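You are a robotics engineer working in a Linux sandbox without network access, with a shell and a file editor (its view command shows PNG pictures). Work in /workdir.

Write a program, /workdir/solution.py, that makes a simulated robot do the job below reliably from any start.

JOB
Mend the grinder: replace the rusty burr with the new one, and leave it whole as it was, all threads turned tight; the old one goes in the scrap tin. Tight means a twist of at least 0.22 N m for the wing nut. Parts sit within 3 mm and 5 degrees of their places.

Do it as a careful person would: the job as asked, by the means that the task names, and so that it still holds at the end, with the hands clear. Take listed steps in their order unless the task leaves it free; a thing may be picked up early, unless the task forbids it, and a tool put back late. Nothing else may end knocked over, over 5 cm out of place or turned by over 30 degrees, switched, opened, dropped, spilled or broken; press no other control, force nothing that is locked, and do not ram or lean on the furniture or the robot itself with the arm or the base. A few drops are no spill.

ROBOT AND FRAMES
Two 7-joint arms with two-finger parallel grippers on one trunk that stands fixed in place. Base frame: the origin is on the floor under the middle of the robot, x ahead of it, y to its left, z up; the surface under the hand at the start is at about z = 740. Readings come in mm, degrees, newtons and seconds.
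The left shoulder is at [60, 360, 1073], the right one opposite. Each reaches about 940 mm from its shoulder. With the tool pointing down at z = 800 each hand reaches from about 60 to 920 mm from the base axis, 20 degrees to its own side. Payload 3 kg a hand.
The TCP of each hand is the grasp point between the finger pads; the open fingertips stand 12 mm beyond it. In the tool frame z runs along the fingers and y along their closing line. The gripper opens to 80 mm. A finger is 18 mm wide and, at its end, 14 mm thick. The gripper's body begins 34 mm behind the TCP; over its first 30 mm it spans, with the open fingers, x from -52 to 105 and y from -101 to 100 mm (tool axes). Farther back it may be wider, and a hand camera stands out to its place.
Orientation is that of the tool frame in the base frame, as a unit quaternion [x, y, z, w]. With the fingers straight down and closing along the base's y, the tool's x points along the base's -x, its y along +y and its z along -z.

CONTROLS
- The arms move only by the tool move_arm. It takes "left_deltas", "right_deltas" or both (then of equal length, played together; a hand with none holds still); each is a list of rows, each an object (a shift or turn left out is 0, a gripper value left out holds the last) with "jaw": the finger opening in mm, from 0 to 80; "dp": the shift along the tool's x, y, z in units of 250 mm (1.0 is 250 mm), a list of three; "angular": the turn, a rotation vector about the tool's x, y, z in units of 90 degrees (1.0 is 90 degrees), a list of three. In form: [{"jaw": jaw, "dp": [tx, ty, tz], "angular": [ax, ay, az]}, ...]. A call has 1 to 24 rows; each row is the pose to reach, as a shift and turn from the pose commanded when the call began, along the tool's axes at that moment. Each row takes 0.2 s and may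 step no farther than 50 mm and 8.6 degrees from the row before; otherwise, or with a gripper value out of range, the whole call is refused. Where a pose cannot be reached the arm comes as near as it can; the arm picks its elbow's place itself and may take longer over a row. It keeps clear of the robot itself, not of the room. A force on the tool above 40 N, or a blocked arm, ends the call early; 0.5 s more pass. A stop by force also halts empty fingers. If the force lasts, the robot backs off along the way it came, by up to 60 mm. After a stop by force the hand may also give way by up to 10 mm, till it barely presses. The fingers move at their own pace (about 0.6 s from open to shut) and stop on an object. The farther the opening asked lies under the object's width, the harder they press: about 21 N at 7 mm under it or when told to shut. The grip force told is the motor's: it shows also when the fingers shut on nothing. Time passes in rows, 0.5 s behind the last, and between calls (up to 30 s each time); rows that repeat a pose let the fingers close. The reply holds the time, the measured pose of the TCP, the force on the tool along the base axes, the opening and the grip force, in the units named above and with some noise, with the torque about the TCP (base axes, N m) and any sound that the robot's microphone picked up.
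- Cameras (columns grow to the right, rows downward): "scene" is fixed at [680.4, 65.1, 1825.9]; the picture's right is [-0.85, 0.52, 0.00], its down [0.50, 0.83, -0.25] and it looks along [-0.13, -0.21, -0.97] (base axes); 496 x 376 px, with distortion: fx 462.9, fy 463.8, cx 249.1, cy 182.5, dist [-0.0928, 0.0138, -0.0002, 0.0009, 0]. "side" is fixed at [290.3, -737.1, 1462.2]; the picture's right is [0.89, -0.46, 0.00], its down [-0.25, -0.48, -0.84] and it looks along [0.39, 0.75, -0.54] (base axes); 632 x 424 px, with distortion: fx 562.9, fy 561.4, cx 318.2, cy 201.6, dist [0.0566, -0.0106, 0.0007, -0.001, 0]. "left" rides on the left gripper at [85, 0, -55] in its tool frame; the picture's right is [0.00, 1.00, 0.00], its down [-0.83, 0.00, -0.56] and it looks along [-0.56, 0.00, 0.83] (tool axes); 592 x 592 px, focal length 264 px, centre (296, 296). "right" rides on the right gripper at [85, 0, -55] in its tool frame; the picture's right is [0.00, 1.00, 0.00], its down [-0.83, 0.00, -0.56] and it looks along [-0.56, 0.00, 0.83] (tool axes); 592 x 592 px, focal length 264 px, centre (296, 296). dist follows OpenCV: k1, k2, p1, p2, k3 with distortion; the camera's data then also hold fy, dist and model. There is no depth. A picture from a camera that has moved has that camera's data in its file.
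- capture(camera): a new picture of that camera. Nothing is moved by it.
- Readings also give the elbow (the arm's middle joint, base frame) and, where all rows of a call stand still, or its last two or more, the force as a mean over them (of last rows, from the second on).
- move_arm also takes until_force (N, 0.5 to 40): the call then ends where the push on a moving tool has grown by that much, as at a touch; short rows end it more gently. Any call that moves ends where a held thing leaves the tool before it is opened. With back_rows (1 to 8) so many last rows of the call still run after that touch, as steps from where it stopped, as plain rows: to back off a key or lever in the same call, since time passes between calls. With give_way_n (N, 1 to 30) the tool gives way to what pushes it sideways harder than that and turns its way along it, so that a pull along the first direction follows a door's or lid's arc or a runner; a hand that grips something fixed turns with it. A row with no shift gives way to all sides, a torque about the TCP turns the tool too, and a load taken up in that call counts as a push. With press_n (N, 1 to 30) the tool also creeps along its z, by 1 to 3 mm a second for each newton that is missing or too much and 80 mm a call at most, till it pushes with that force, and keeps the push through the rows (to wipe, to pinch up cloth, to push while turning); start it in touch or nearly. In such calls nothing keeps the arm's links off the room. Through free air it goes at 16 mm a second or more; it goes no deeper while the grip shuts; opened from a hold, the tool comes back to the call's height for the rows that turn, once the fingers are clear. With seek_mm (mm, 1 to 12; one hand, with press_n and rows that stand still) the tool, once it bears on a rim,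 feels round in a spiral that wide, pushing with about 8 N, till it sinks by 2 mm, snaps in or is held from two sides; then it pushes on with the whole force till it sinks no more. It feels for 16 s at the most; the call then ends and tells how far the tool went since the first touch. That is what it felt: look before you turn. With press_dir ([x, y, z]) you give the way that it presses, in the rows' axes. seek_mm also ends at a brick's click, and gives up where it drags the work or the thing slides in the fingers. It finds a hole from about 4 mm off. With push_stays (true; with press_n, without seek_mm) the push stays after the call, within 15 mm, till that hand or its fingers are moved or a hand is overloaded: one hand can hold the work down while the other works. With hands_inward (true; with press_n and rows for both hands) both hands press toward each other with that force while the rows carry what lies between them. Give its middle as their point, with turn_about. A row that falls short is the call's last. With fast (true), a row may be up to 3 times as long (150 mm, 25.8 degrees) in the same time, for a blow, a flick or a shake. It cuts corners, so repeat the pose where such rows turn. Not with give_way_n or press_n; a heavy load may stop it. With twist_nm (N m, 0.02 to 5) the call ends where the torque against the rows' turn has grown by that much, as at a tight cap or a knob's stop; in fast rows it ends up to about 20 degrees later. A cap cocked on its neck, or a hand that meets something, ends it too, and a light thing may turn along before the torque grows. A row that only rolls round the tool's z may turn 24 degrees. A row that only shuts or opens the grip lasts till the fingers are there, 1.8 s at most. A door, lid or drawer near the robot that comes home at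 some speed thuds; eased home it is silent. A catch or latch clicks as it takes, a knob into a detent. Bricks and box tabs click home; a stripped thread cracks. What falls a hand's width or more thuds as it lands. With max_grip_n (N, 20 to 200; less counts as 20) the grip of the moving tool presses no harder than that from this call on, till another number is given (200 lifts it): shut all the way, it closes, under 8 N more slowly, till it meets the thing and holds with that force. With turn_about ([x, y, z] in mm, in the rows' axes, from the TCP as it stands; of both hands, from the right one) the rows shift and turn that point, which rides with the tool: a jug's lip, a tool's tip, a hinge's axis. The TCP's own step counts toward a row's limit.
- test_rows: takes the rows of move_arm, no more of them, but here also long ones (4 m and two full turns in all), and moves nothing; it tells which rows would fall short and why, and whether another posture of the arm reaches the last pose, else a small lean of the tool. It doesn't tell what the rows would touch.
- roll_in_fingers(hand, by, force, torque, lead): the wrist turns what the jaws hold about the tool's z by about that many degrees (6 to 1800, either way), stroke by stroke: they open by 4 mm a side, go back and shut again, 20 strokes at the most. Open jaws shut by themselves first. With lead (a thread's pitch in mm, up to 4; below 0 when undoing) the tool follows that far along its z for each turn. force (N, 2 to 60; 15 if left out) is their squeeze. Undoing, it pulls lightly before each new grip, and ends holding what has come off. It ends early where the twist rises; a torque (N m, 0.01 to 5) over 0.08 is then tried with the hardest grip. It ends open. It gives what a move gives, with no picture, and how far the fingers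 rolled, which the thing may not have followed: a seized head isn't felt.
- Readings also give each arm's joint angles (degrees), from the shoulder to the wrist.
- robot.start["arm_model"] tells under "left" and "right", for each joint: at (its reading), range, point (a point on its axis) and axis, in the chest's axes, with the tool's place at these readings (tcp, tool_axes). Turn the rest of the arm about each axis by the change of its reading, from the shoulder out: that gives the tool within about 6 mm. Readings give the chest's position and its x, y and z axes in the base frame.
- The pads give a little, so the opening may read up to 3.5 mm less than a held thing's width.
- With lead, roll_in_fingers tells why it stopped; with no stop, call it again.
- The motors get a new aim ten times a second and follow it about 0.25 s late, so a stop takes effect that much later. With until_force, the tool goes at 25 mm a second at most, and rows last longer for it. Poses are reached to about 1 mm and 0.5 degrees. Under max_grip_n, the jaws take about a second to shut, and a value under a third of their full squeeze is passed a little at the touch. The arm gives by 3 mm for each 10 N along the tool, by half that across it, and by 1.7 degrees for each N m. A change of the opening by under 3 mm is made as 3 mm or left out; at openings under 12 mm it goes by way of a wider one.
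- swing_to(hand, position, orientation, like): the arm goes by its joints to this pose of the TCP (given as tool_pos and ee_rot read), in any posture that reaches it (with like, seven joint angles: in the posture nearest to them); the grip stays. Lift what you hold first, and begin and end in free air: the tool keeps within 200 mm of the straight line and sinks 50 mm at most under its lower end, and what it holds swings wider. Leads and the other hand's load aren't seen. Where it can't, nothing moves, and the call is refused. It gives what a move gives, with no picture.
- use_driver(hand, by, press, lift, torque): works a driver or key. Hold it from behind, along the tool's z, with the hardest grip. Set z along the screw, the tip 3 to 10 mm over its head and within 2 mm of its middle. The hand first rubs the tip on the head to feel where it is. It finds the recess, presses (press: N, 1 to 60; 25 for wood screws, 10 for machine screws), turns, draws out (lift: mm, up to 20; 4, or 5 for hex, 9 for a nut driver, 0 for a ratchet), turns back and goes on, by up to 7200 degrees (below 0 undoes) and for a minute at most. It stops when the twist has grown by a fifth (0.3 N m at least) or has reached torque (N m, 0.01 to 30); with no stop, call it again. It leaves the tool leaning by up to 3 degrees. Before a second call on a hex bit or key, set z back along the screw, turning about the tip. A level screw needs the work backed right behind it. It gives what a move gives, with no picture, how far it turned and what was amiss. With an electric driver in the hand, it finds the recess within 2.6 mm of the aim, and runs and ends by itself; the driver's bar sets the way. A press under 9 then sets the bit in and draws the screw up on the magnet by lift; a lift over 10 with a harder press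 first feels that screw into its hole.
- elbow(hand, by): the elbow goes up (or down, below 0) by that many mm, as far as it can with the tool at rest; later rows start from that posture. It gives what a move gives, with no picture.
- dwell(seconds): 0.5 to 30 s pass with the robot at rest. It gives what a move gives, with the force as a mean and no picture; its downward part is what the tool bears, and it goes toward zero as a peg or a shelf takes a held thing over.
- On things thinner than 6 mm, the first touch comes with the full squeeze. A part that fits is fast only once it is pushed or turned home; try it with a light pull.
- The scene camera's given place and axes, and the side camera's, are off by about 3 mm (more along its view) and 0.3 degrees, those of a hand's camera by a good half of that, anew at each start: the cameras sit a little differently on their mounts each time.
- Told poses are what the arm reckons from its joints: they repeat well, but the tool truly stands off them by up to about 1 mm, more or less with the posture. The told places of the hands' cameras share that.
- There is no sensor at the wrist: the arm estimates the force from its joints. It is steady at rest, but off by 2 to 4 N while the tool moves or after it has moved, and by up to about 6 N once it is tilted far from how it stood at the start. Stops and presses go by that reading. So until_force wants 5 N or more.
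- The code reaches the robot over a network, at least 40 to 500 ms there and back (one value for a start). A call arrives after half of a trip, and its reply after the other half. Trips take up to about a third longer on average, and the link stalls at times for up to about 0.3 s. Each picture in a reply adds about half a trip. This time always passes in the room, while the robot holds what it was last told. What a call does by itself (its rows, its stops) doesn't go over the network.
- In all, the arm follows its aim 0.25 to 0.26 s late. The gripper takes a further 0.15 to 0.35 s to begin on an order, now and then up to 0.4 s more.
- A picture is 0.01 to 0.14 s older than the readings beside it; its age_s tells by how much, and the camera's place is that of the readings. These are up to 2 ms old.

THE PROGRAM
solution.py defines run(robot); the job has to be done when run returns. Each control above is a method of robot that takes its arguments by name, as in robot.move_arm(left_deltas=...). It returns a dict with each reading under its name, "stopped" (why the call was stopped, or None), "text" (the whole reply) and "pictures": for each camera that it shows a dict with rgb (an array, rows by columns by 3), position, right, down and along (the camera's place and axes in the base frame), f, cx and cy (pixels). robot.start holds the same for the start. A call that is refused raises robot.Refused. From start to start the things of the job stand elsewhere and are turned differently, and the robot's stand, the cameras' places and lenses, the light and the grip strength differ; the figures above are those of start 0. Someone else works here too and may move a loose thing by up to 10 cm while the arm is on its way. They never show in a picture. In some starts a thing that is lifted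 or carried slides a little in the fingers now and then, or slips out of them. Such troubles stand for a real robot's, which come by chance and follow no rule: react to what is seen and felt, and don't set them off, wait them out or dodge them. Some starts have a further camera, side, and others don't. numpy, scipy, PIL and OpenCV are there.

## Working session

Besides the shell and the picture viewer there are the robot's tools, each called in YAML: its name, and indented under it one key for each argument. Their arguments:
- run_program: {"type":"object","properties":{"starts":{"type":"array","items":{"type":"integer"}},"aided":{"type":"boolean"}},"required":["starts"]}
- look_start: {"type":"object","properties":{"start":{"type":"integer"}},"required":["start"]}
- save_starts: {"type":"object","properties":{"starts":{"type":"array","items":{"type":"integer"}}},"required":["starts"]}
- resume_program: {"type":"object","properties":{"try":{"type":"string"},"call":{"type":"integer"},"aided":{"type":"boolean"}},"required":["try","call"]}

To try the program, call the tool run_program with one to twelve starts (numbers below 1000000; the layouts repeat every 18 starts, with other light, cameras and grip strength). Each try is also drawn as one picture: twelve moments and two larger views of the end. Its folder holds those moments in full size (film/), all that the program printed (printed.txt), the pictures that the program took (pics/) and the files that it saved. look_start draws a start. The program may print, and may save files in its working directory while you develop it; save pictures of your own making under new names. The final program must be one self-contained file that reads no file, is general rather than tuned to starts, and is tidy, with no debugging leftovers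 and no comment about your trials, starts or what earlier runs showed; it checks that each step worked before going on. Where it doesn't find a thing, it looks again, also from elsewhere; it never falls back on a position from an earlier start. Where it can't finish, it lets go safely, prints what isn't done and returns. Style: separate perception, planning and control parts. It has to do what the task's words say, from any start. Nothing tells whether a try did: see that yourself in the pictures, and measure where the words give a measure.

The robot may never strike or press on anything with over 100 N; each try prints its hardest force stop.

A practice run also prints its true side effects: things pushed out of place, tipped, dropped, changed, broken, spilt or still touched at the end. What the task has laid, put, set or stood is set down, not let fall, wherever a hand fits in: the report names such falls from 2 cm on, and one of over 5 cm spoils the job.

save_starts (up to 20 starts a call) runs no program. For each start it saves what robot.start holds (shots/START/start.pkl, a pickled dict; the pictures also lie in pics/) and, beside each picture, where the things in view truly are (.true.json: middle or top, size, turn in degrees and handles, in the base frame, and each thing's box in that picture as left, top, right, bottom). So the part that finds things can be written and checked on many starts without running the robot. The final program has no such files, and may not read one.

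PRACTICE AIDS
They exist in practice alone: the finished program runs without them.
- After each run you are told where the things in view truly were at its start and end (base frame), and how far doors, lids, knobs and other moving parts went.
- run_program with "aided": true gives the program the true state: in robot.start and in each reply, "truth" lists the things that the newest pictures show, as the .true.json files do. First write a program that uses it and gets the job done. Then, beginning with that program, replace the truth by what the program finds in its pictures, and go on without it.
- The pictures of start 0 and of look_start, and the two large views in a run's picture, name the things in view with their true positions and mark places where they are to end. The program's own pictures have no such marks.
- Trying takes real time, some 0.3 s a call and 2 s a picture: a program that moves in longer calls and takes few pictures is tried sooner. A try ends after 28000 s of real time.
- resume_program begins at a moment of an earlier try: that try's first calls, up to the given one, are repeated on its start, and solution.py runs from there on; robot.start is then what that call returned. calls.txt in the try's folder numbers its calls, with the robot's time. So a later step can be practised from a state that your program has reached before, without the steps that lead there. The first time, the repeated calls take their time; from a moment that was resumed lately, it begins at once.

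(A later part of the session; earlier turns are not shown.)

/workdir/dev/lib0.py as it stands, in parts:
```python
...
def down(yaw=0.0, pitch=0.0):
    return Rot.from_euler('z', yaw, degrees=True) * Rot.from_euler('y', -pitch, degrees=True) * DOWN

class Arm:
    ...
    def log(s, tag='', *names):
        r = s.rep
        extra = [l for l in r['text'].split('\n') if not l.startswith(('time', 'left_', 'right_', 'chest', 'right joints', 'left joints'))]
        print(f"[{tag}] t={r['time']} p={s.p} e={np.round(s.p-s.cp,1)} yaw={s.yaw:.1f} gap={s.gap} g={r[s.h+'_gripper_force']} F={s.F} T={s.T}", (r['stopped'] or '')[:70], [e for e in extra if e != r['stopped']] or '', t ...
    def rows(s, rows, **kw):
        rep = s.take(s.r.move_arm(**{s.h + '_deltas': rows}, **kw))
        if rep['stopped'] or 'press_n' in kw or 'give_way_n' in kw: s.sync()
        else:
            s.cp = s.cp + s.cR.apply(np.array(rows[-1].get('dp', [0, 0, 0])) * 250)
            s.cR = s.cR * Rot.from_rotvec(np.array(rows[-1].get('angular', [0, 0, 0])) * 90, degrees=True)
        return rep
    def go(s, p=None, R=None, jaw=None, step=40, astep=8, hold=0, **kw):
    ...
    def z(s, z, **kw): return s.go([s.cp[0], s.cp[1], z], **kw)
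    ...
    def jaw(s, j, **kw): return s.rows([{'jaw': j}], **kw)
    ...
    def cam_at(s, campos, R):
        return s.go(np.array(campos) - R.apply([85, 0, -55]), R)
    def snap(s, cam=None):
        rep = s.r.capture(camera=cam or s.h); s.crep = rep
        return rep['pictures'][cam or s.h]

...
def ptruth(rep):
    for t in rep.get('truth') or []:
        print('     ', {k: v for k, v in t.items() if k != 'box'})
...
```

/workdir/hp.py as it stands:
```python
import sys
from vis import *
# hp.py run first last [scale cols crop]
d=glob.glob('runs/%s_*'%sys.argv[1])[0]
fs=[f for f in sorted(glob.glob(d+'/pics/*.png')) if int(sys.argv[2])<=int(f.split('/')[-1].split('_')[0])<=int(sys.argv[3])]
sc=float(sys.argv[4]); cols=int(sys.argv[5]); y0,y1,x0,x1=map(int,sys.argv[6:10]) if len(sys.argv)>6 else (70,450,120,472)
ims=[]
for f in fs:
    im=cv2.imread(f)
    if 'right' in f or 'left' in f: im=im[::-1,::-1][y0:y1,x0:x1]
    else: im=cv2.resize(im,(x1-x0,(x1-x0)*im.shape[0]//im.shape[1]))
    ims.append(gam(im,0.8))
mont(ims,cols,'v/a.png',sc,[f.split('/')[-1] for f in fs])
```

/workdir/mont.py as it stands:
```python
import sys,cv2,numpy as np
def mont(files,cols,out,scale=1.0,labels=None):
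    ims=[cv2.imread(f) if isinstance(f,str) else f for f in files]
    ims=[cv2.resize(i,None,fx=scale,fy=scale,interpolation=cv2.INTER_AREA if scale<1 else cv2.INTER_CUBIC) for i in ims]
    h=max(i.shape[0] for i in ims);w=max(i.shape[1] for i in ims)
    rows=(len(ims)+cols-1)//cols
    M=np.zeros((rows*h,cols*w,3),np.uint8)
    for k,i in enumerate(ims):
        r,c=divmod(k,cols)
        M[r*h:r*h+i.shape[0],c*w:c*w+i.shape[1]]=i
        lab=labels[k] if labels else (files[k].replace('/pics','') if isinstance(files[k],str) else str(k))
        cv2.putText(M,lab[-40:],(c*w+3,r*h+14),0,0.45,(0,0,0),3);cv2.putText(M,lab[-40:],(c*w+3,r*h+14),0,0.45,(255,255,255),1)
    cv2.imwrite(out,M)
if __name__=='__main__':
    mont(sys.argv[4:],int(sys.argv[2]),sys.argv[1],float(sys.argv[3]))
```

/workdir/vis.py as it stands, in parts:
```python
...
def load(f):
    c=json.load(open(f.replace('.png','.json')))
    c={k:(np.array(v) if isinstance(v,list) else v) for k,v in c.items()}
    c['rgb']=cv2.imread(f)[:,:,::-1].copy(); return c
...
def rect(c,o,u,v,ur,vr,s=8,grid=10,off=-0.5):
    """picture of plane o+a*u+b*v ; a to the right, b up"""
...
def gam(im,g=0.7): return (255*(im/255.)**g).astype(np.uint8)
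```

View /workdir/v/a.png

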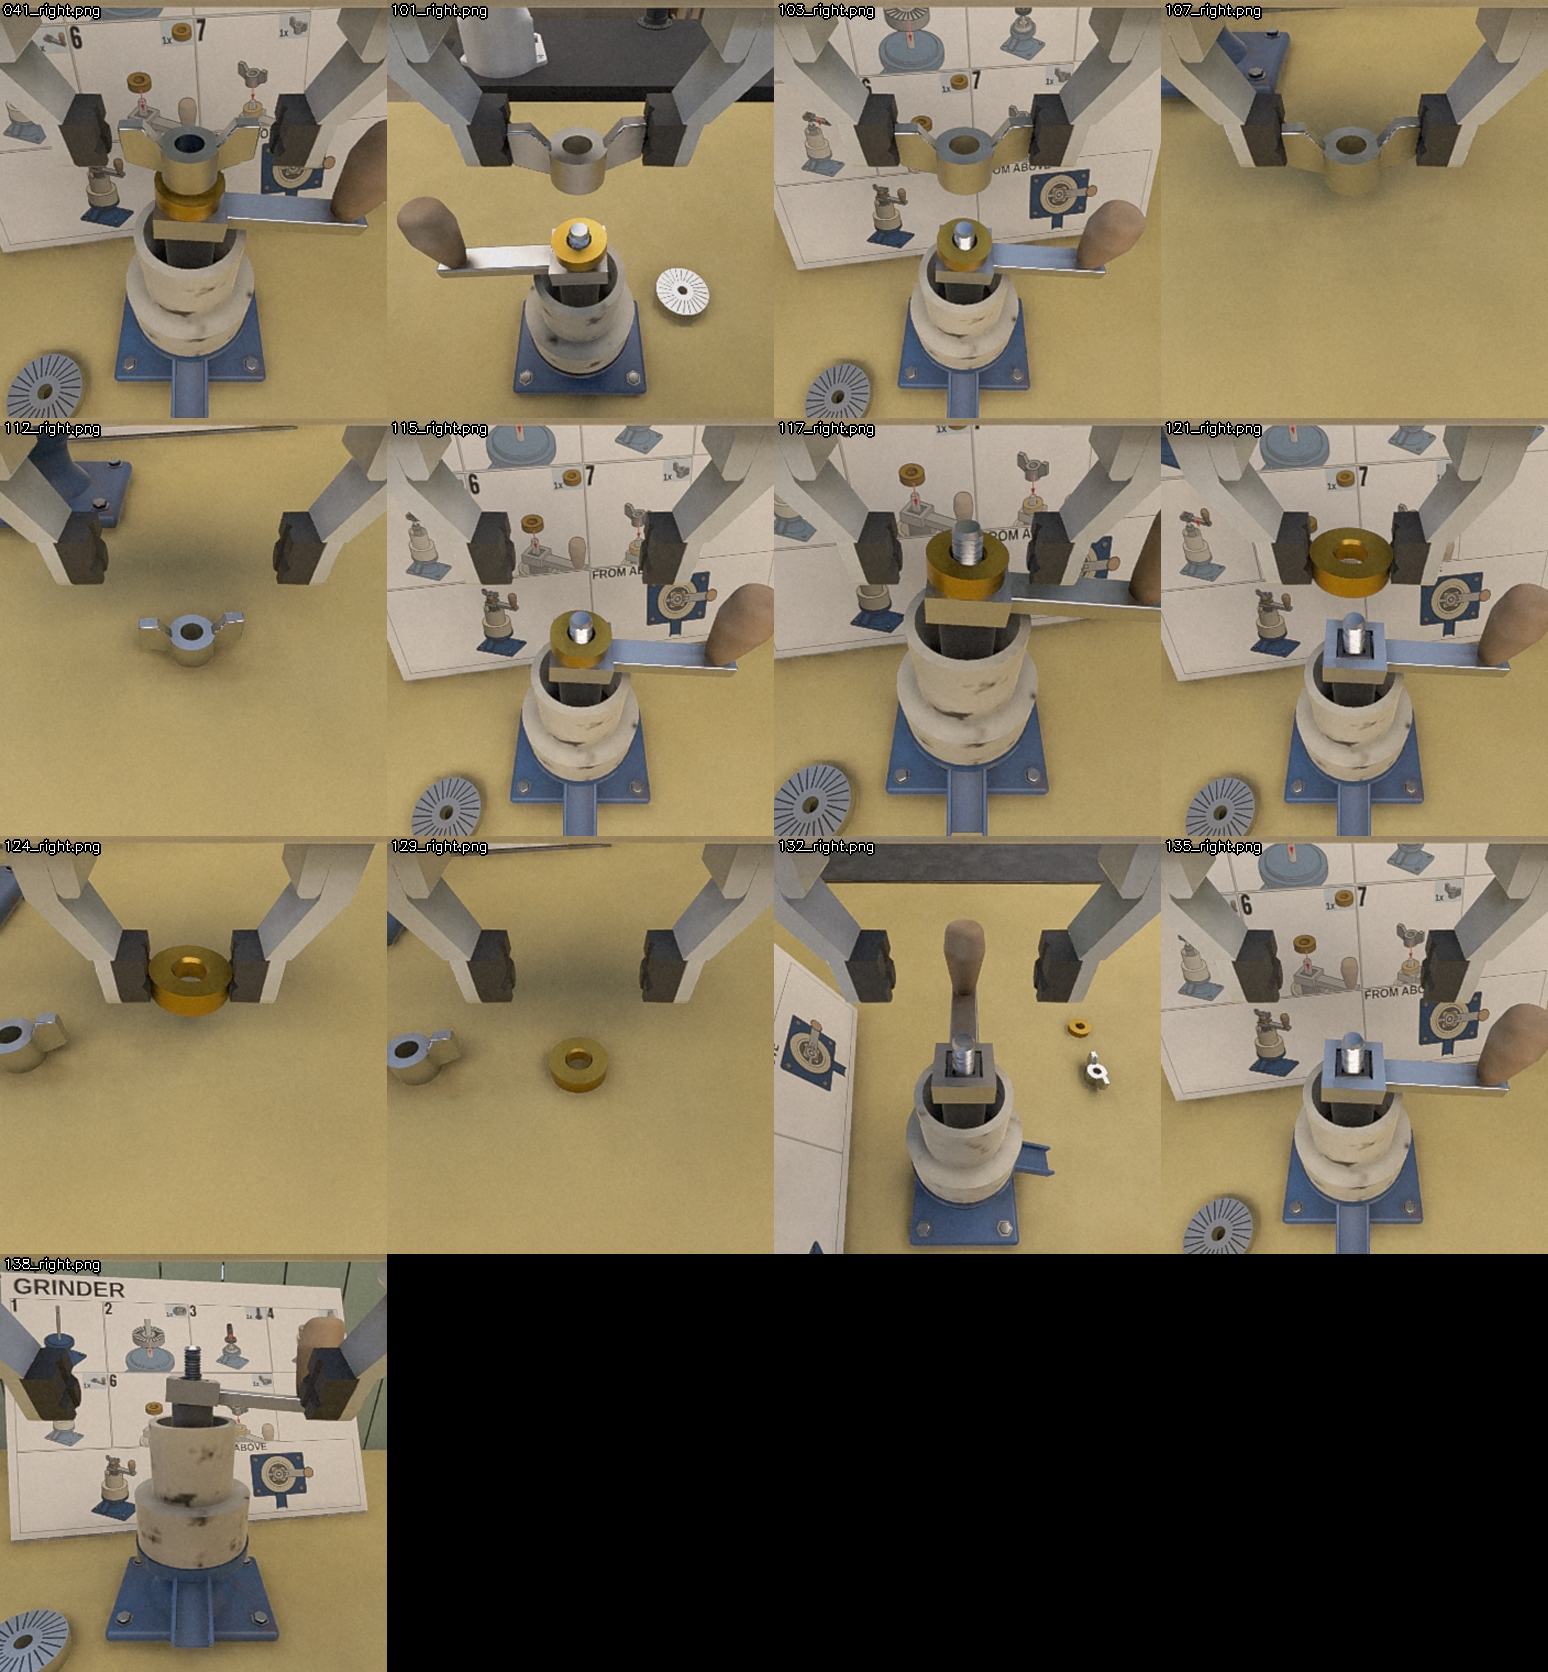

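```bash
cd /workdir; sed -i "s/, r\['stopped'\] or '', extra or ''/, (r['stopped'] or '')[:70], [e for e in extra if e != r['stopped']] or ''/" dev/lib0.py; cat > dev/e4.py <<'E'
def run(robot):
    a = Arm(robot, 'right')
    a.go([670, -190, 980], down(-90), jaw=45); a.z(904.5, step=15); a.jaw(0); a.log('crank', 'crank', 'runner')
    a.z(950, step=10, until_force=10); a.log('up', 'crank', 'runner'); a.snap()
    a.z(960); a.go([600, -430, 960]); a.z(790); a.z(745, step=5, until_force=6); a.log('set', 'crank')
    a.jaw(45); a.z(800); a.snap(); a.z(980); a.log('set', 'crank')
    a.go([670, -190, 945], down(0), jaw=80); a.snap()
    a.go([600, -190, 960], down(0, 45)); a.z(900); a.snap(); a.z(875)
    a.go([670, -190, 875], step=10, until_force=10); a.log('bell at', 'bell'); a.snap(); a.jaw(0); a.log('bell', 'bell', 'runner')
    a.z(1015, step=10, until_force=12); a.log('bell up', 'bell', 'runner'); a.snap(); a.snap('side')
    a.go([520, -170, 1015]); a.z(840); a.z(800, step=5, until_force=6); a.log('set', 'bell')
    a.jaw(80); a.z(870); a.snap(); a.go([540, -170, 870], down(0, -20)); a.snap(); a.z(980); a.log('set', 'bell')
    a.go([610, -190, 980], down(0, 30)); a.z(880); a.snap(); a.z(980); ptruth(a.rep)
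    a.go([670, -190, 980], down(0), jaw=35); a.z(905, step=15); a.jaw(0); a.log('runner', 'runner')
    a.z(1025, step=10, until_force=12); a.log('runner up', 'runner'); a.snap()
    a.go([680, -360, 1025]); a.z(860); a.z(815, step=5, until_force=6); a.log('set', 'runner'); a.snap()
    a.jaw(50); a.z(870); a.snap(); a.z(980); a.log('set', 'runner')
    a.go([670, -190, 945], down(0), jaw=80); a.snap(); ptruth(a.crep)
    a.go([610, -190, 950], down(0, 30)); a.z(880); a.snap(); a.z(980)
    a.go([520, -100, 1000], down(0))
    b = Arm(robot, 'left')
    b.go([520, 250, 1150], down(-90, 0)); b.go([520, 250, 1100], down(-90, 56)); b.cam_at([520, 280, 1034], down(-90, 56)); b.log('left'); b.snap()
    a.rows([{}]); a.log('right')
    b.go([520, 300, 1150], down(-90, 0))
E
cat dev/lib0.py dev/e4.py > solution.py; tail -1 runs/005_start0/calls.txt
```

```text
113 162.1 s move_arm
```

resume_program:
  try: "runs/005_start0"
  call: 113
  aided: true

```text
start 0: the program ran to its end; ended at 254 s after 64 calls; force stops 1, the hardest at 40 N; side effects: none; picture: runs/006_start0/film.png
truly, at the start (base frame, mm): burr middle [617.0, -82.0, 746.0], turned 121.0 degrees; grinder runner middle [670.0, -190.0, 861.0], turned -90.0 degrees; grinder bell middle [670.0, -190.0, 841.0], turned -90.0 degrees; grinder crank middle [670.0, -223.0, 916.0], turned -90.0 degrees; brass bush middle [670.0, -190.0, 909.0], turned -90.0 degrees; wing nut middle [670.0, -190.0, 924.0], turned -90.0 degrees; scrap tin top [597.0, 129.0, 744.0], turned -57.0 degrees; scrap tin middle [597.0, 129.0, 752.0], turned -57.0 degrees
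truly, at the end (base frame, mm): burr middle [617.0, -82.0, 746.0], turned 121.0 degrees; grinder runner middle [680.0, -360.0, 784.0], turned -90.0 degrees; grinder bell middle [520.0, -170.0, 781.0], turned -90.0 degrees; grinder crank middle [601.0, -463.0, 764.0], turned -90.0 degrees; brass bush middle [520.0, -380.0, 744.0], turned -93.0 degrees; wing nut middle [520.0, -302.0, 751.0], turned 96.0 degrees; rusty burr middle [670.0, -190.0, 811.0], turned -90.0 degrees; scrap tin top [597.0, 129.0, 744.0], turned -57.0 degrees; scrap tin middle [597.0, 129.0, 752.0], turned -57.0 degrees; grinder leaflet middle [876.0, -190.0, 873.0], turned -80.0 degrees
ner: [670.0, -190.0, 861.0] yaw -90.0 tilt 0
[runner up] t=228.0 p=[ 669.9 -189.8 1024.9] e=[-0.1  0.2 -0.1] yaw=0.1 gap=16.9 g=21.4 F=[ 1.2  0.2 -5.2] T=[ 0.07  0.1  -0.09]  ['stops so far: 1, the hardest at 40 N'] runner: [670.0, -190.0, 981.0] yaw -90.0 tilt 0
[set] t=233.8 p=[ 680.  -359.9  827.7] e=[0. 0. 0.] yaw=-0.0 gap=16.9 g=20.8 F=[ 0.6 -0.4 -1.6] T=[ 0.15  0.03 -0.12] stopped in row 8 (right hand): the force on the tool changed by as muc ['stops so far: 1, the hardest at 40 N'] runner: [680.0, -360.0, 784.0] yaw -90.0 tilt 0
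[set] t=237.5 p=[ 680.5 -359.8  980.2] e=[0.5 0.1 0.2] yaw=-0.0 gap=49.9 g=0.0 F=[ 1.  -0.4 -0.1] T=[ 0.18  0.1  -0.03]  ['stops so far: 1, the hardest at 40 N'] runner: [680.0, -360.0, 784.0] yaw -90.0 tilt 0
      {'name': 'burr', 'centre': [617.0, -82.0, 746.0], 'size': [54.0, 54.0, 13.0], 'yaw': 121.0, 'tilt': 0, 'foot_top_z': [740.0, 753.0]}
      {'name': 'grinder runner', 'centre': [680.0, -360.0, 784.0], 'size': [52.0, 52.0, 88.0], 'yaw': -90.0, 'tilt': 0, 'foot_top_z': [740.0, 827.0]}
      {'name': 'grinder bell', 'centre': [520.0, -170.0, 781.0], 'size': [78.0, 78.0, 82.0], 'yaw': -90.0, 'tilt': 0, 'foot_top_z': [740.0, 822.0]}
      {'name': 'grinder crank', 'centre': [601.0, -463.0, 764.0], 'size': [94.0, 29.0, 48.0], 'yaw': -90.0, 'tilt': 0, 'foot_top_z': [740.0, 788.0]}
      {'name': 'brass bush', 'centre': [520.0, -380.0, 744.0], 'size': [28.0, 28.0, 8.0], 'yaw': -93.0, 'tilt': 0, 'foot_top_z': [740.0, 748.0]}
      {'name': 'wing nut', 'centre': [520.0, -302.0, 751.0], 'size': [46.0, 21.0, 22.0], 'yaw': 96.0, 'tilt': 0, 'foot_top_z': [740.0, 762.0]}
      {'name': 'rusty burr', 'centre': [670.0, -190.0, 811.0], 'size': [54.0, 54.0, 13.0], 'yaw': -90.0, 'tilt': 0, 'foot_top_z': [804.0, 817.0]}
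      {'name': 'scrap tin', 'top': [597.0, 129.0, 744.0], 'size': [108.0, 88.0], 'yaw': -57.0}
      {'name': 'grinder leaflet', 'centre': [876.0, -190.0, 873.0], 'size': [420.0, 193.0, 265.0], 'yaw': -80.0, 'tilt': 0, 'foot_top_z': [740.0, 1005.0]}
      {'name': 'scrap tin', 'centre': [597.0, 129.0, 752.0], 'size': [120.0, 100.0, 25.0], 'yaw': -57.0, 'tilt': 0, 'foot_top_z': [740.0, 765.0]}
[left] t=250.8 p=[ 520.   187.2 1072.9] e=[ 0.   0.3 -0.8] yaw=-89.9 gap=80.0 g=0.1 F=[-0.8 -2.9  0.4] T=[ 0.16 -0.14  0.21]  ['stops so far: 1, the hardest at 40 N'] 
[right] t=251.8 p=[ 520.1 -100.4 1000.8] e=[ 0.1 -0.4  0.8] yaw=0.0 gap=79.9 g=0.1 F=[ 0.8 -0.1  1.7] T=[0.04 0.05 0.04]  ['stops so far: 1, the hardest at 40 N']
```

```bash
cd /workdir; head -9 runs/006_start0/printed.txt | cut -c1-330; sed -n 114,150p runs/006_start0/calls.txt | tr '\n' ';'; python3 hp.py 006 140 999 1.0 4
```

```text
[crank] t=168.5 p=[ 671.2 -190.9  905.3] e=[ 1.2 -0.9  0.8] yaw=-90.0 gap=28.7 g=21.4 F=[0.5 0.8 2.6] T=[ 0.08 -0.09 -0.02]   crank: [671.0, -224.0, 915.0] yaw -90.0 tilt 5 | runner: [670.0, -190.0, 861.0] yaw -90.0 tilt 0
[up] t=170.9 p=[ 671.1 -190.6  951.5] e=[ 1.1 -0.6  1.5] yaw=-89.9 gap=28.7 g=20.9 F=[-0.1 -0.6 -1.6] T=[ 0.01 -0.05  0.  ]   crank: [670.0, -224.0, 961.0] yaw -90.0 tilt 5 | runner: [670.0, -190.0, 861.0] yaw -90.0 tilt 0
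[set] t=178.0 p=[ 601.9 -430.9  752.6] e=[0. 0. 0.] yaw=-89.8 gap=28.7 g=20.8 F=[-0.2 -1.2  2.3] T=[ 0.14 -0.06  0.04] stopped in row 9 (right hand): the force on the tool passed its limit  ['stops so far: 1, the hardest at 40 N'] crank: [601.0, -463.0, 765.0] yaw -90.0 tilt 1
[set] t=182.0 p=[ 602.4 -430.6  980.8] e=[0.5 0.3 0.8] yaw=-90.0 gap=44.8 g=0.0 F=[ 0.8  0.  -1.7] T=[-0.06 -0.04 -0.07]  ['stops so far: 1, the hardest at 40 N'] crank: [601.0, -463.0, 764.0] yaw -90.0 tilt 0
[bell at] t=193.3 p=[ 670.6 -189.7  874.3] e=[ 0.6  0.3 -0.7] yaw=-0.3 gap=79.7 g=0.1 F=[-0.1 -1.4 -0.2] T=[ 0.06 -0.02 -0.08]  ['stops so far: 1, the hardest at 40 N'] bell: [670.0, -190.0, 841.0] yaw -90.0 tilt 0
[bell] t=195.3 p=[ 670.5 -189.9  874.2] e=[ 0.5  0.1 -0.8] yaw=-0.3 gap=53.9 g=20.8 F=[ 0.4 -1.1 -0.3] T=[ 0.12 -0.12 -0.08]  ['stops so far: 1, the hardest at 40 N'] bell: [670.0, -190.0, 841.0] yaw -90.0 tilt 0 | runner: [670.0, -190.0, 861.0] yaw -90.0 tilt 0
[bell up] t=201.5 p=[ 671.3 -189.5 1014.4] e=[ 1.3  0.5 -0.6] yaw=-0.3 gap=53.9 g=20.9 F=[ 2.4 -1.3 -2.2] T=[ 0.16  0.11 -0.33]  ['stops so far: 1, the hardest at 40 N'] bell: [671.0, -190.0, 981.0] yaw -90.0 tilt 0 | runner: [670.0, -190.0, 861.0] yaw -90.0 tilt 0
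[set] t=207.0 p=[ 520.7 -169.6  813.8] e=[0. 0. 0.] yaw=-0.1 gap=53.9 g=21.5 F=[ 1.7 -1.5  1.2] T=[ 0.05  0.13 -0.19] stopped in row 7 (right hand): the force on the tool changed by as muc ['stops so far: 1, the hardest at 40 N'] bell: [520.0, -170.0, 781.0] yaw -90.0 tilt 0
[set] t=213.2 p=[ 539.7 -170.4  980. ] e=[-0.3 -0.4  0. ] yaw=0.1 gap=79.9 g=0.1 F=[ 0.6  1.5 -0.9] T=[-0.11 -0.06  0.14]  ['stops so far: 1, the hardest at 40 N'] bell: [520.0, -170.0, 781.0] yaw -90.0 tilt 0
114 165.1 s move_arm;115 166.8 s move_arm;116 168.5 s move_arm;117 170.9 s move_arm;118 171.1 s capture;119 171.9 s move_arm;120 173.9 s move_arm;121 175.5 s move_arm;122 178.0 s move_arm;123 179.2 s move_arm;124 180.2 s move_arm;125 180.3 s capture;126 182.0 s move_arm;127 185.0 s move_arm;128 185.1 s capture;129 187.4 s move_arm;130 188.8 s move_arm;131 188.9 s capture;132 189.9 s move_arm;133 193.3 s move_arm;134 193.4 s capture;135 195.3 s move_arm;136 201.5 s move_arm;137 201.6 s capture;138 201.8 s capture;139 203.2 s move_arm;140 205.0 s move_arm;141 207.0 s move_arm;142 208.2 s move_arm;143 209.2 s move_arm;144 209.3 s capture;145 211.8 s move_arm;146 211.9 s capture;147 213.2 s move_arm;148 215.2 s move_arm;149 216.5 s move_arm;150 216.6 s capture;
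```

View /workdir/v/a.png

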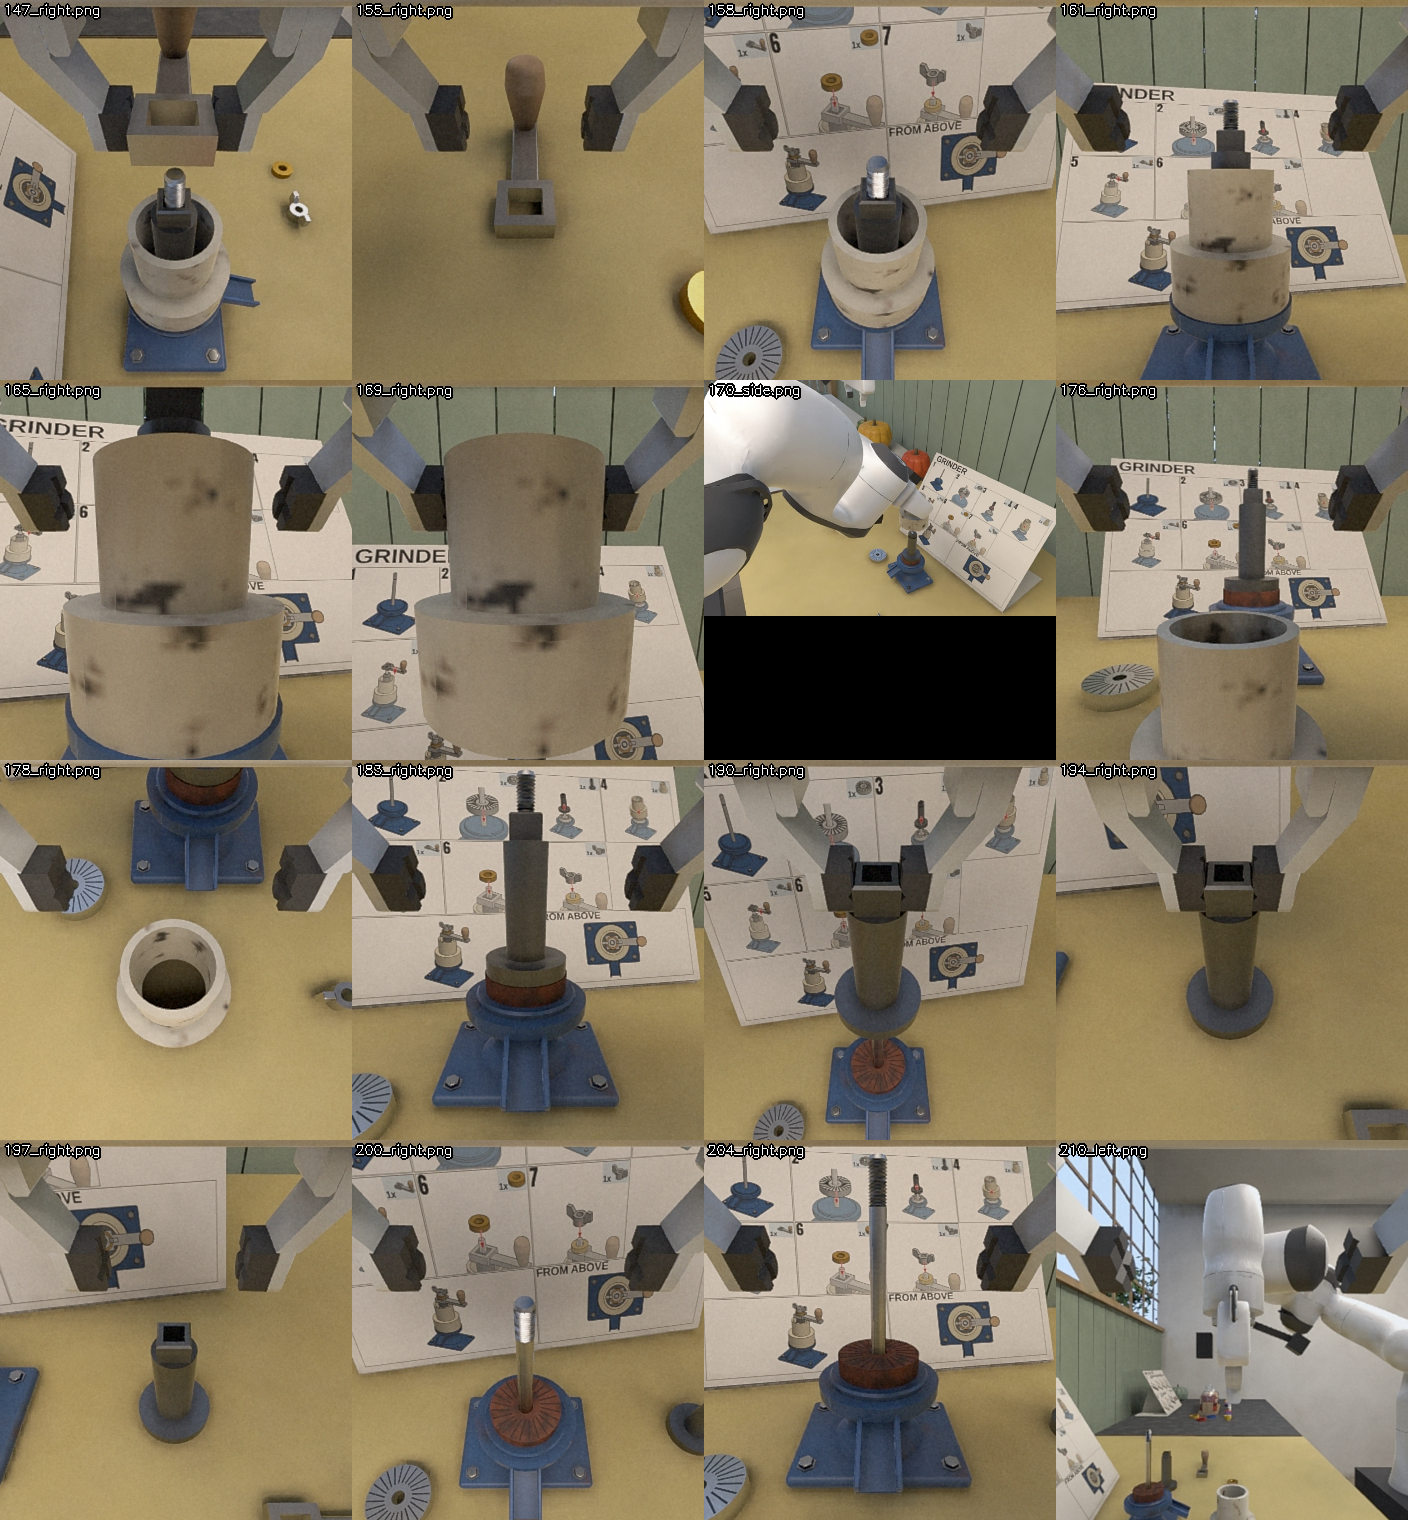

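```bash
cd /workdir; cat > t.py <<'E'
from vis import *
d='runs/006_start0/pics/'
a=rect(load(d+'210_left.png'),[520.1,-100.4,1000.8],[-1,0,0],[0,0,1],(-80,140),(-20,160),4.5)
b=rect(load(d+'183_right.png'),[670,-188.5,0],[0,-1,0],[0,0,1],(-50,50),(760,940),4.5)
c=rect(load(d+'161_right.png'),[670,-188.5,0],[0,-1,0],[0,0,1],(-50,50),(760,940),4.5)
cv2.imwrite('v/a.png',gam(np.hstack([a,b,c]),0.7))
E
python3 t.py; tail -22 runs/006_start0/calls.txt | tr '\n' ';'
```

```text
156 228.1 s capture;157 229.7 s move_arm;158 231.5 s move_arm;159 233.8 s move_arm;160 233.9 s capture;161 235.1 s move_arm;162 236.1 s move_arm;163 236.2 s capture;164 237.5 s move_arm;165 239.1 s move_arm;166 239.2 s capture;167 240.7 s move_arm;168 241.8 s move_arm;169 241.9 s capture;170 243.2 s move_arm;171 244.6 s move_arm;172 247.6 s move_arm;173 249.8 s move_arm;174 250.8 s move_arm;175 250.9 s capture;176 251.8 s move_arm;177 254.1 s move_arm;
```

View /workdir/v/a.png

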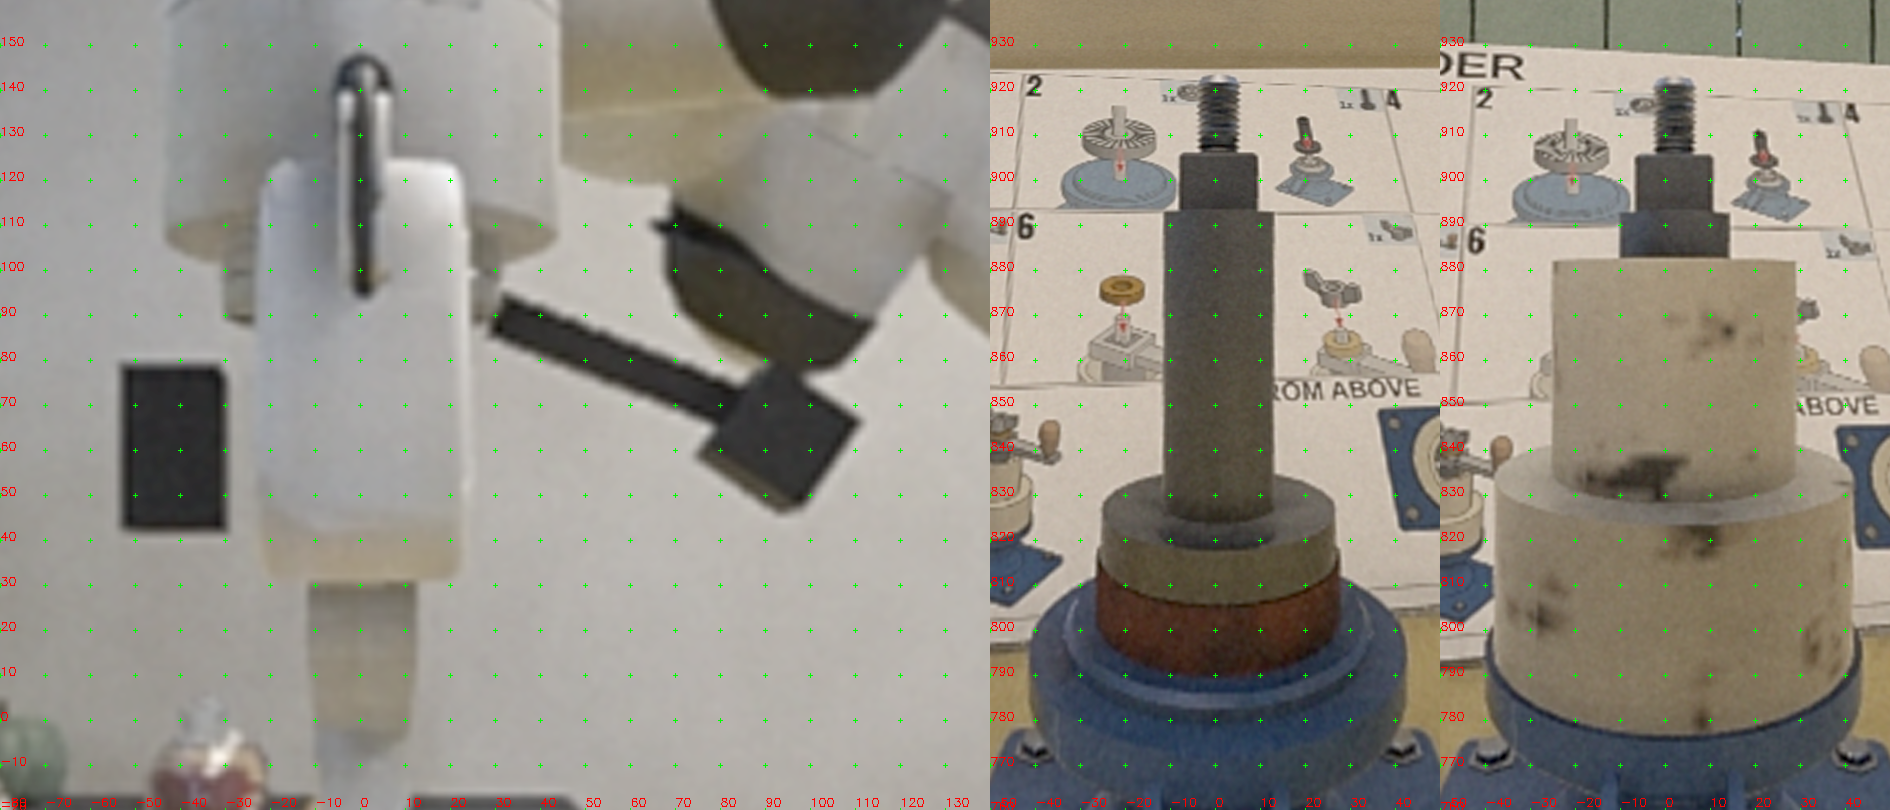

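```bash
cd /workdir; cat > dev/e5.py <<'E'
def fw(yaw): return np.array([np.cos(np.radians(yaw)), np.sin(np.radians(yaw)), 0])
def run(robot):
    a = Arm(robot, 'right')
    G = np.array([670, -190, 0.]); Z = np.array([0, 0, 1.])
    f = fw(35)
    a.go(G - 50 * f + 960 * Z, down(35, 58), jaw=72); a.z(850); a.snap()
    a.go(G - 5 * f + 850 * Z, step=10, until_force=8); a.log('in')
    a.z(819.5, step=4, until_force=8); a.log('at', 'rusty'); a.snap(); print(a.rep['right_joint angles'], a.rep['right_elbow'])
    a.jaw(0); a.log('grip', 'rusty')
    a.z(950, step=5, until_force=12); a.log('up', 'rusty'); a.snap()
    f = fw(45); T = np.array([597, 129, 0.])
    a.go(T + 950 * Z - 10 * f, down(45, 35)); a.z(790); a.z(760, step=2, until_force=6); a.log('tin', 'rusty'); a.snap()
    a.jaw(66); a.z(850); a.log('tin', 'rusty')
    a.go([617, -82, 960], down(-90), jaw=72); a.z(800); a.snap(); a.z(753.5, step=10); a.jaw(0); a.log('burr', 'burr'); a.z(860); a.snap()
    a.go([520, -170, 860]); a.snap(); a.z(825, step=2, until_force=6); a.log('on bell', 'burr', 'bell'); a.jaw(72); a.z(880)
    f = fw(-30); B = np.array([520, -170, 0.])
    a.go(B - 25 * f + 880 * Z, down(-30, 58)); a.snap(); a.log('look')
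    a.go(B - 5 * f + 860 * Z); a.z(837.5, step=4, until_force=8); a.jaw(0); a.log('regrip', 'burr', 'bell'); print(a.rep['right_joint angles'], a.rep['right_elbow'])
    a.z(960); a.log('regrip', 'burr', 'bell'); a.snap()
    f = fw(35)
    a.go(G - 5 * f + 960 * Z, down(35, 58)); a.z(944); a.snap(); a.log('over', 'burr')
    a.z(920, step=2, until_force=6); a.log('on', 'burr'); a.snap()
    if a.rep['stopped']: return
    a.z(830, step=5, until_force=8); a.log('on', 'burr')
    a.z(810, step=1.5, until_force=6); a.log('seat', 'burr')
    a.jaw(72); a.z(850); a.go(G - 50 * f + 850 * Z); a.z(960); a.log('left it', 'burr')
E
cat dev/lib0.py dev/e5.py > solution.py
```

```text
(no output)
```

resume_program:
  try: "runs/006_start0"
  call: 177
  aided: true

```text
start 0: the program ran to its end; ended at 329 s after 46 calls; force stops 1, the hardest at 40 N; side effects: none; picture: runs/007_start0/film.png
truly, at the start (base frame, mm): burr middle [617.0, -82.0, 746.0], turned 121.0 degrees; grinder runner middle [670.0, -190.0, 861.0], turned -90.0 degrees; grinder bell middle [670.0, -190.0, 841.0], turned -90.0 degrees; grinder crank middle [670.0, -223.0, 916.0], turned -90.0 degrees; brass bush middle [670.0, -190.0, 909.0], turned -90.0 degrees; wing nut middle [670.0, -190.0, 924.0], turned -90.0 degrees; scrap tin top [597.0, 129.0, 744.0], turned -57.0 degrees; scrap tin middle [597.0, 129.0, 752.0], turned -57.0 degrees
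truly, at the end (base frame, mm): burr middle [670.0, -190.0, 811.0], turned -171.0 degrees; grinder runner middle [681.0, -360.0, 784.0], turned -90.0 degrees; grinder bell middle [521.0, -170.0, 781.0], turned -90.0 degrees; grinder crank middle [601.0, -463.0, 764.0], turned -90.0 degrees; wing nut middle [520.0, -302.0, 751.0], turned 96.0 degrees; rusty burr middle [591.0, 123.0, 750.0], turned -90.0 degrees; scrap tin top [597.0, 129.0, 744.0], turned -57.0 degrees; grinder leaflet middle [876.0, -190.0, 873.0], turned -80.0 degrees; scrap tin middle [597.0, 129.0, 752.0], turned -57.0 degrees
4 0.6] T=[-0.3   0.21 -0.07]  ['stops so far: 1, the hardest at 40 N'] 
[burr] t=292.0 p=[616.9 -82.3 752.9] e=[-0.1 -0.3 -0.6] yaw=-90.2 gap=53.8 g=21.5 F=[0.6 0.6 2.1] T=[-0.01 -0.19 -0.01]  ['stops so far: 1, the hardest at 40 N'] burr: [616.0, -82.0, 747.0] yaw 121.0 tilt 0
[on bell] t=298.5 p=[ 520.7 -170.2  835. ] e=[0. 0. 0.] yaw=-90.2 gap=53.8 g=21.3 F=[ 1.4  0.3 -0.6] T=[ 0.    0.04 -0.14] stopped in row 15 (right hand): the force on the tool changed by as mu ['stops so far: 1, the hardest at 40 N'] burr: [520.0, -170.0, 829.0] yaw 121.0 tilt 0 | bell: [521.0, -170.0, 781.0] yaw -90.0 tilt 0
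[look] t=303.5 p=[ 497.7 -157.5  880.9] e=[-0.6  0.   0.9] yaw=-29.9 gap=71.8 g=0.0 F=[ 1.6 -3.8  2.5] T=[ 0.38  0.15 -0.1 ]  ['stops so far: 1, the hardest at 40 N'] 
[regrip] t=308.3 p=[ 515.5 -167.3  837.5] e=[-0.2  0.2  0. ] yaw=-30.0 gap=53.8 g=21.4 F=[ 0.9 -3.7  3.6] T=[ 0.25  0.32 -0.06]  ['stops so far: 1, the hardest at 40 N'] burr: [520.0, -171.0, 829.0] yaw 121.0 tilt 0 | bell: [521.0, -170.0, 781.0] yaw -90.0 tilt 0
[113.1, 67.0, -66.2, 148.9, 1.0, -2.6, 95.1] [10.0, -51.1, 1165.9]
[regrip] t=309.7 p=[ 514.6 -167.1  959.4] e=[-1.1  0.4 -0.6] yaw=-30.0 gap=53.8 g=21.0 F=[ 1.3 -2.6  0.4] T=[ 0.29  0.23 -0.1 ]  ['stops so far: 1, the hardest at 40 N'] burr: [519.0, -170.0, 950.0] yaw 121.0 tilt 0 | bell: [521.0, -170.0, 781.0] yaw -90.0 tilt 0
[over] t=314.9 p=[ 665.6 -191.8  943.8] e=[-0.3  1.1 -0.2] yaw=35.2 gap=53.6 g=20.5 F=[ 5.  -1.8  0.1] T=[-0.02  0.37  0.09]  ['stops so far: 1, the hardest at 40 N'] burr: [670.0, -190.0, 933.0] yaw -171.0 tilt 0
[on] t=318.2 p=[ 665.7 -192.5  919.6] e=[-0.2  0.4 -0.4] yaw=35.3 gap=53.6 g=20.6 F=[ 2.2 -1.1  0.9] T=[-0.11  0.25  0.06]  ['stops so far: 1, the hardest at 40 N'] burr: [670.0, -190.0, 908.0] yaw -171.0 tilt 0
[on] t=322.8 p=[ 665.6 -193.   829.6] e=[-0.3 -0.1 -0.4] yaw=35.2 gap=53.6 g=21.2 F=[ 3.7 -0.3  0.3] T=[-0.19  0.35 -0.02]  ['stops so far: 1, the hardest at 40 N'] burr: [670.0, -191.0, 819.0] yaw -171.0 tilt 0
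[seat] t=325.1 p=[ 665.5 -192.5  822.1] e=[0. 0. 0.] yaw=35.3 gap=53.6 g=20.0 F=[ 4.3 -0.9  2.6] T=[0.07 0.48 0.14] stopped in row 8 (right hand): the force on the tool changed by as muc ['stops so far: 1, the hardest at 40 N'] burr: [670.0, -190.0, 811.0] yaw -171.0 tilt 0
[left it] t=329.2 p=[ 629.  -218.4  959.7] e=[-0.   0.3 -0.3] yaw=35.3 gap=71.6 g=0.0 F=[ 3.5 -0.4 -1. ] T=[ 0.06  0.05 -0.09]  ['stops so far: 1, the hardest at 40 N'] burr: [670.0, -190.0, 811.0] yaw -171.0 tilt 0
```

```bash
cd /workdir; head -9 runs/007_start0/printed.txt | sed "s/\['stops so far[^]]*\]//" | cut -c1-330;  python3 hp.py 007 212 999 0.9 5
```

```text
[in] t=260.3 p=[ 665.8 -192.6  849.6] e=[-0.1  0.3 -0.4] yaw=34.9 gap=71.9 g=0.0 F=[ 2.  -2.8  1.3] T=[ 0.09  0.38 -0.04]   
[at] t=262.5 p=[ 665.9 -193.2  819. ] e=[-0.  -0.3 -0.5] yaw=34.9 gap=71.9 g=0.0 F=[3.6 0.1 1.8] T=[-0.12  0.37 -0.09]   rusty: [670.0, -190.0, 811.0] yaw -90.0 tilt 0
[-63.6, 91.5, 67.6, 115.0, -151.5, 21.0, 58.4] [267.7, -608.0, 1033.1]
[grip] t=264.3 p=[ 665.9 -193.2  818.9] e=[-0.  -0.3 -0.6] yaw=34.9 gap=53.6 g=21.4 F=[ 3.9 -0.1  1.9] T=[-0.12  0.41 -0.09]   rusty: [670.0, -190.0, 811.0] yaw -90.0 tilt 0
[up] t=270.9 p=[ 666.3 -193.7  949.4] e=[ 0.4 -0.8 -0.6] yaw=34.8 gap=53.6 g=20.3 F=[ 3.7 -0.9 -2.5] T=[-0.1   0.11  0.03]   rusty: [670.0, -191.0, 941.0] yaw -90.0 tilt 0
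[tin] t=278.9 p=[589.  121.5 761.8] e=[-0.9 -0.4  1.8] yaw=45.0 gap=52.2 g=18.1 F=[2.5 1.1 3.5] T=[0.04 0.2  0.03]   rusty: [591.0, 123.0, 751.0] yaw -90.0 tilt 2
[tin] t=282.3 p=[589.6 121.4 849.7] e=[-0.3 -0.5 -0.3] yaw=45.0 gap=66.2 g=0.0 F=[2.8 1.4 0.6] T=[-0.3   0.21 -0.07]   
[burr] t=292.0 p=[616.9 -82.3 752.9] e=[-0.1 -0.3 -0.6] yaw=-90.2 gap=53.8 g=21.5 F=[0.6 0.6 2.1] T=[-0.01 -0.19 -0.01]   burr: [616.0, -82.0, 747.0] yaw 121.0 tilt 0
[on bell] t=298.5 p=[ 520.7 -170.2  835. ] e=[0. 0. 0.] yaw=-90.2 gap=53.8 g=21.3 F=[ 1.4  0.3 -0.6] T=[ 0.    0.04 -0.14] stopped in row 15 (right hand): the force on the tool changed by as mu  burr: [520.0, -170.0, 829.0] yaw 121.0 tilt 0 | bell: [521.0, -170.0, 781.0] yaw -90.0 tilt 0
```

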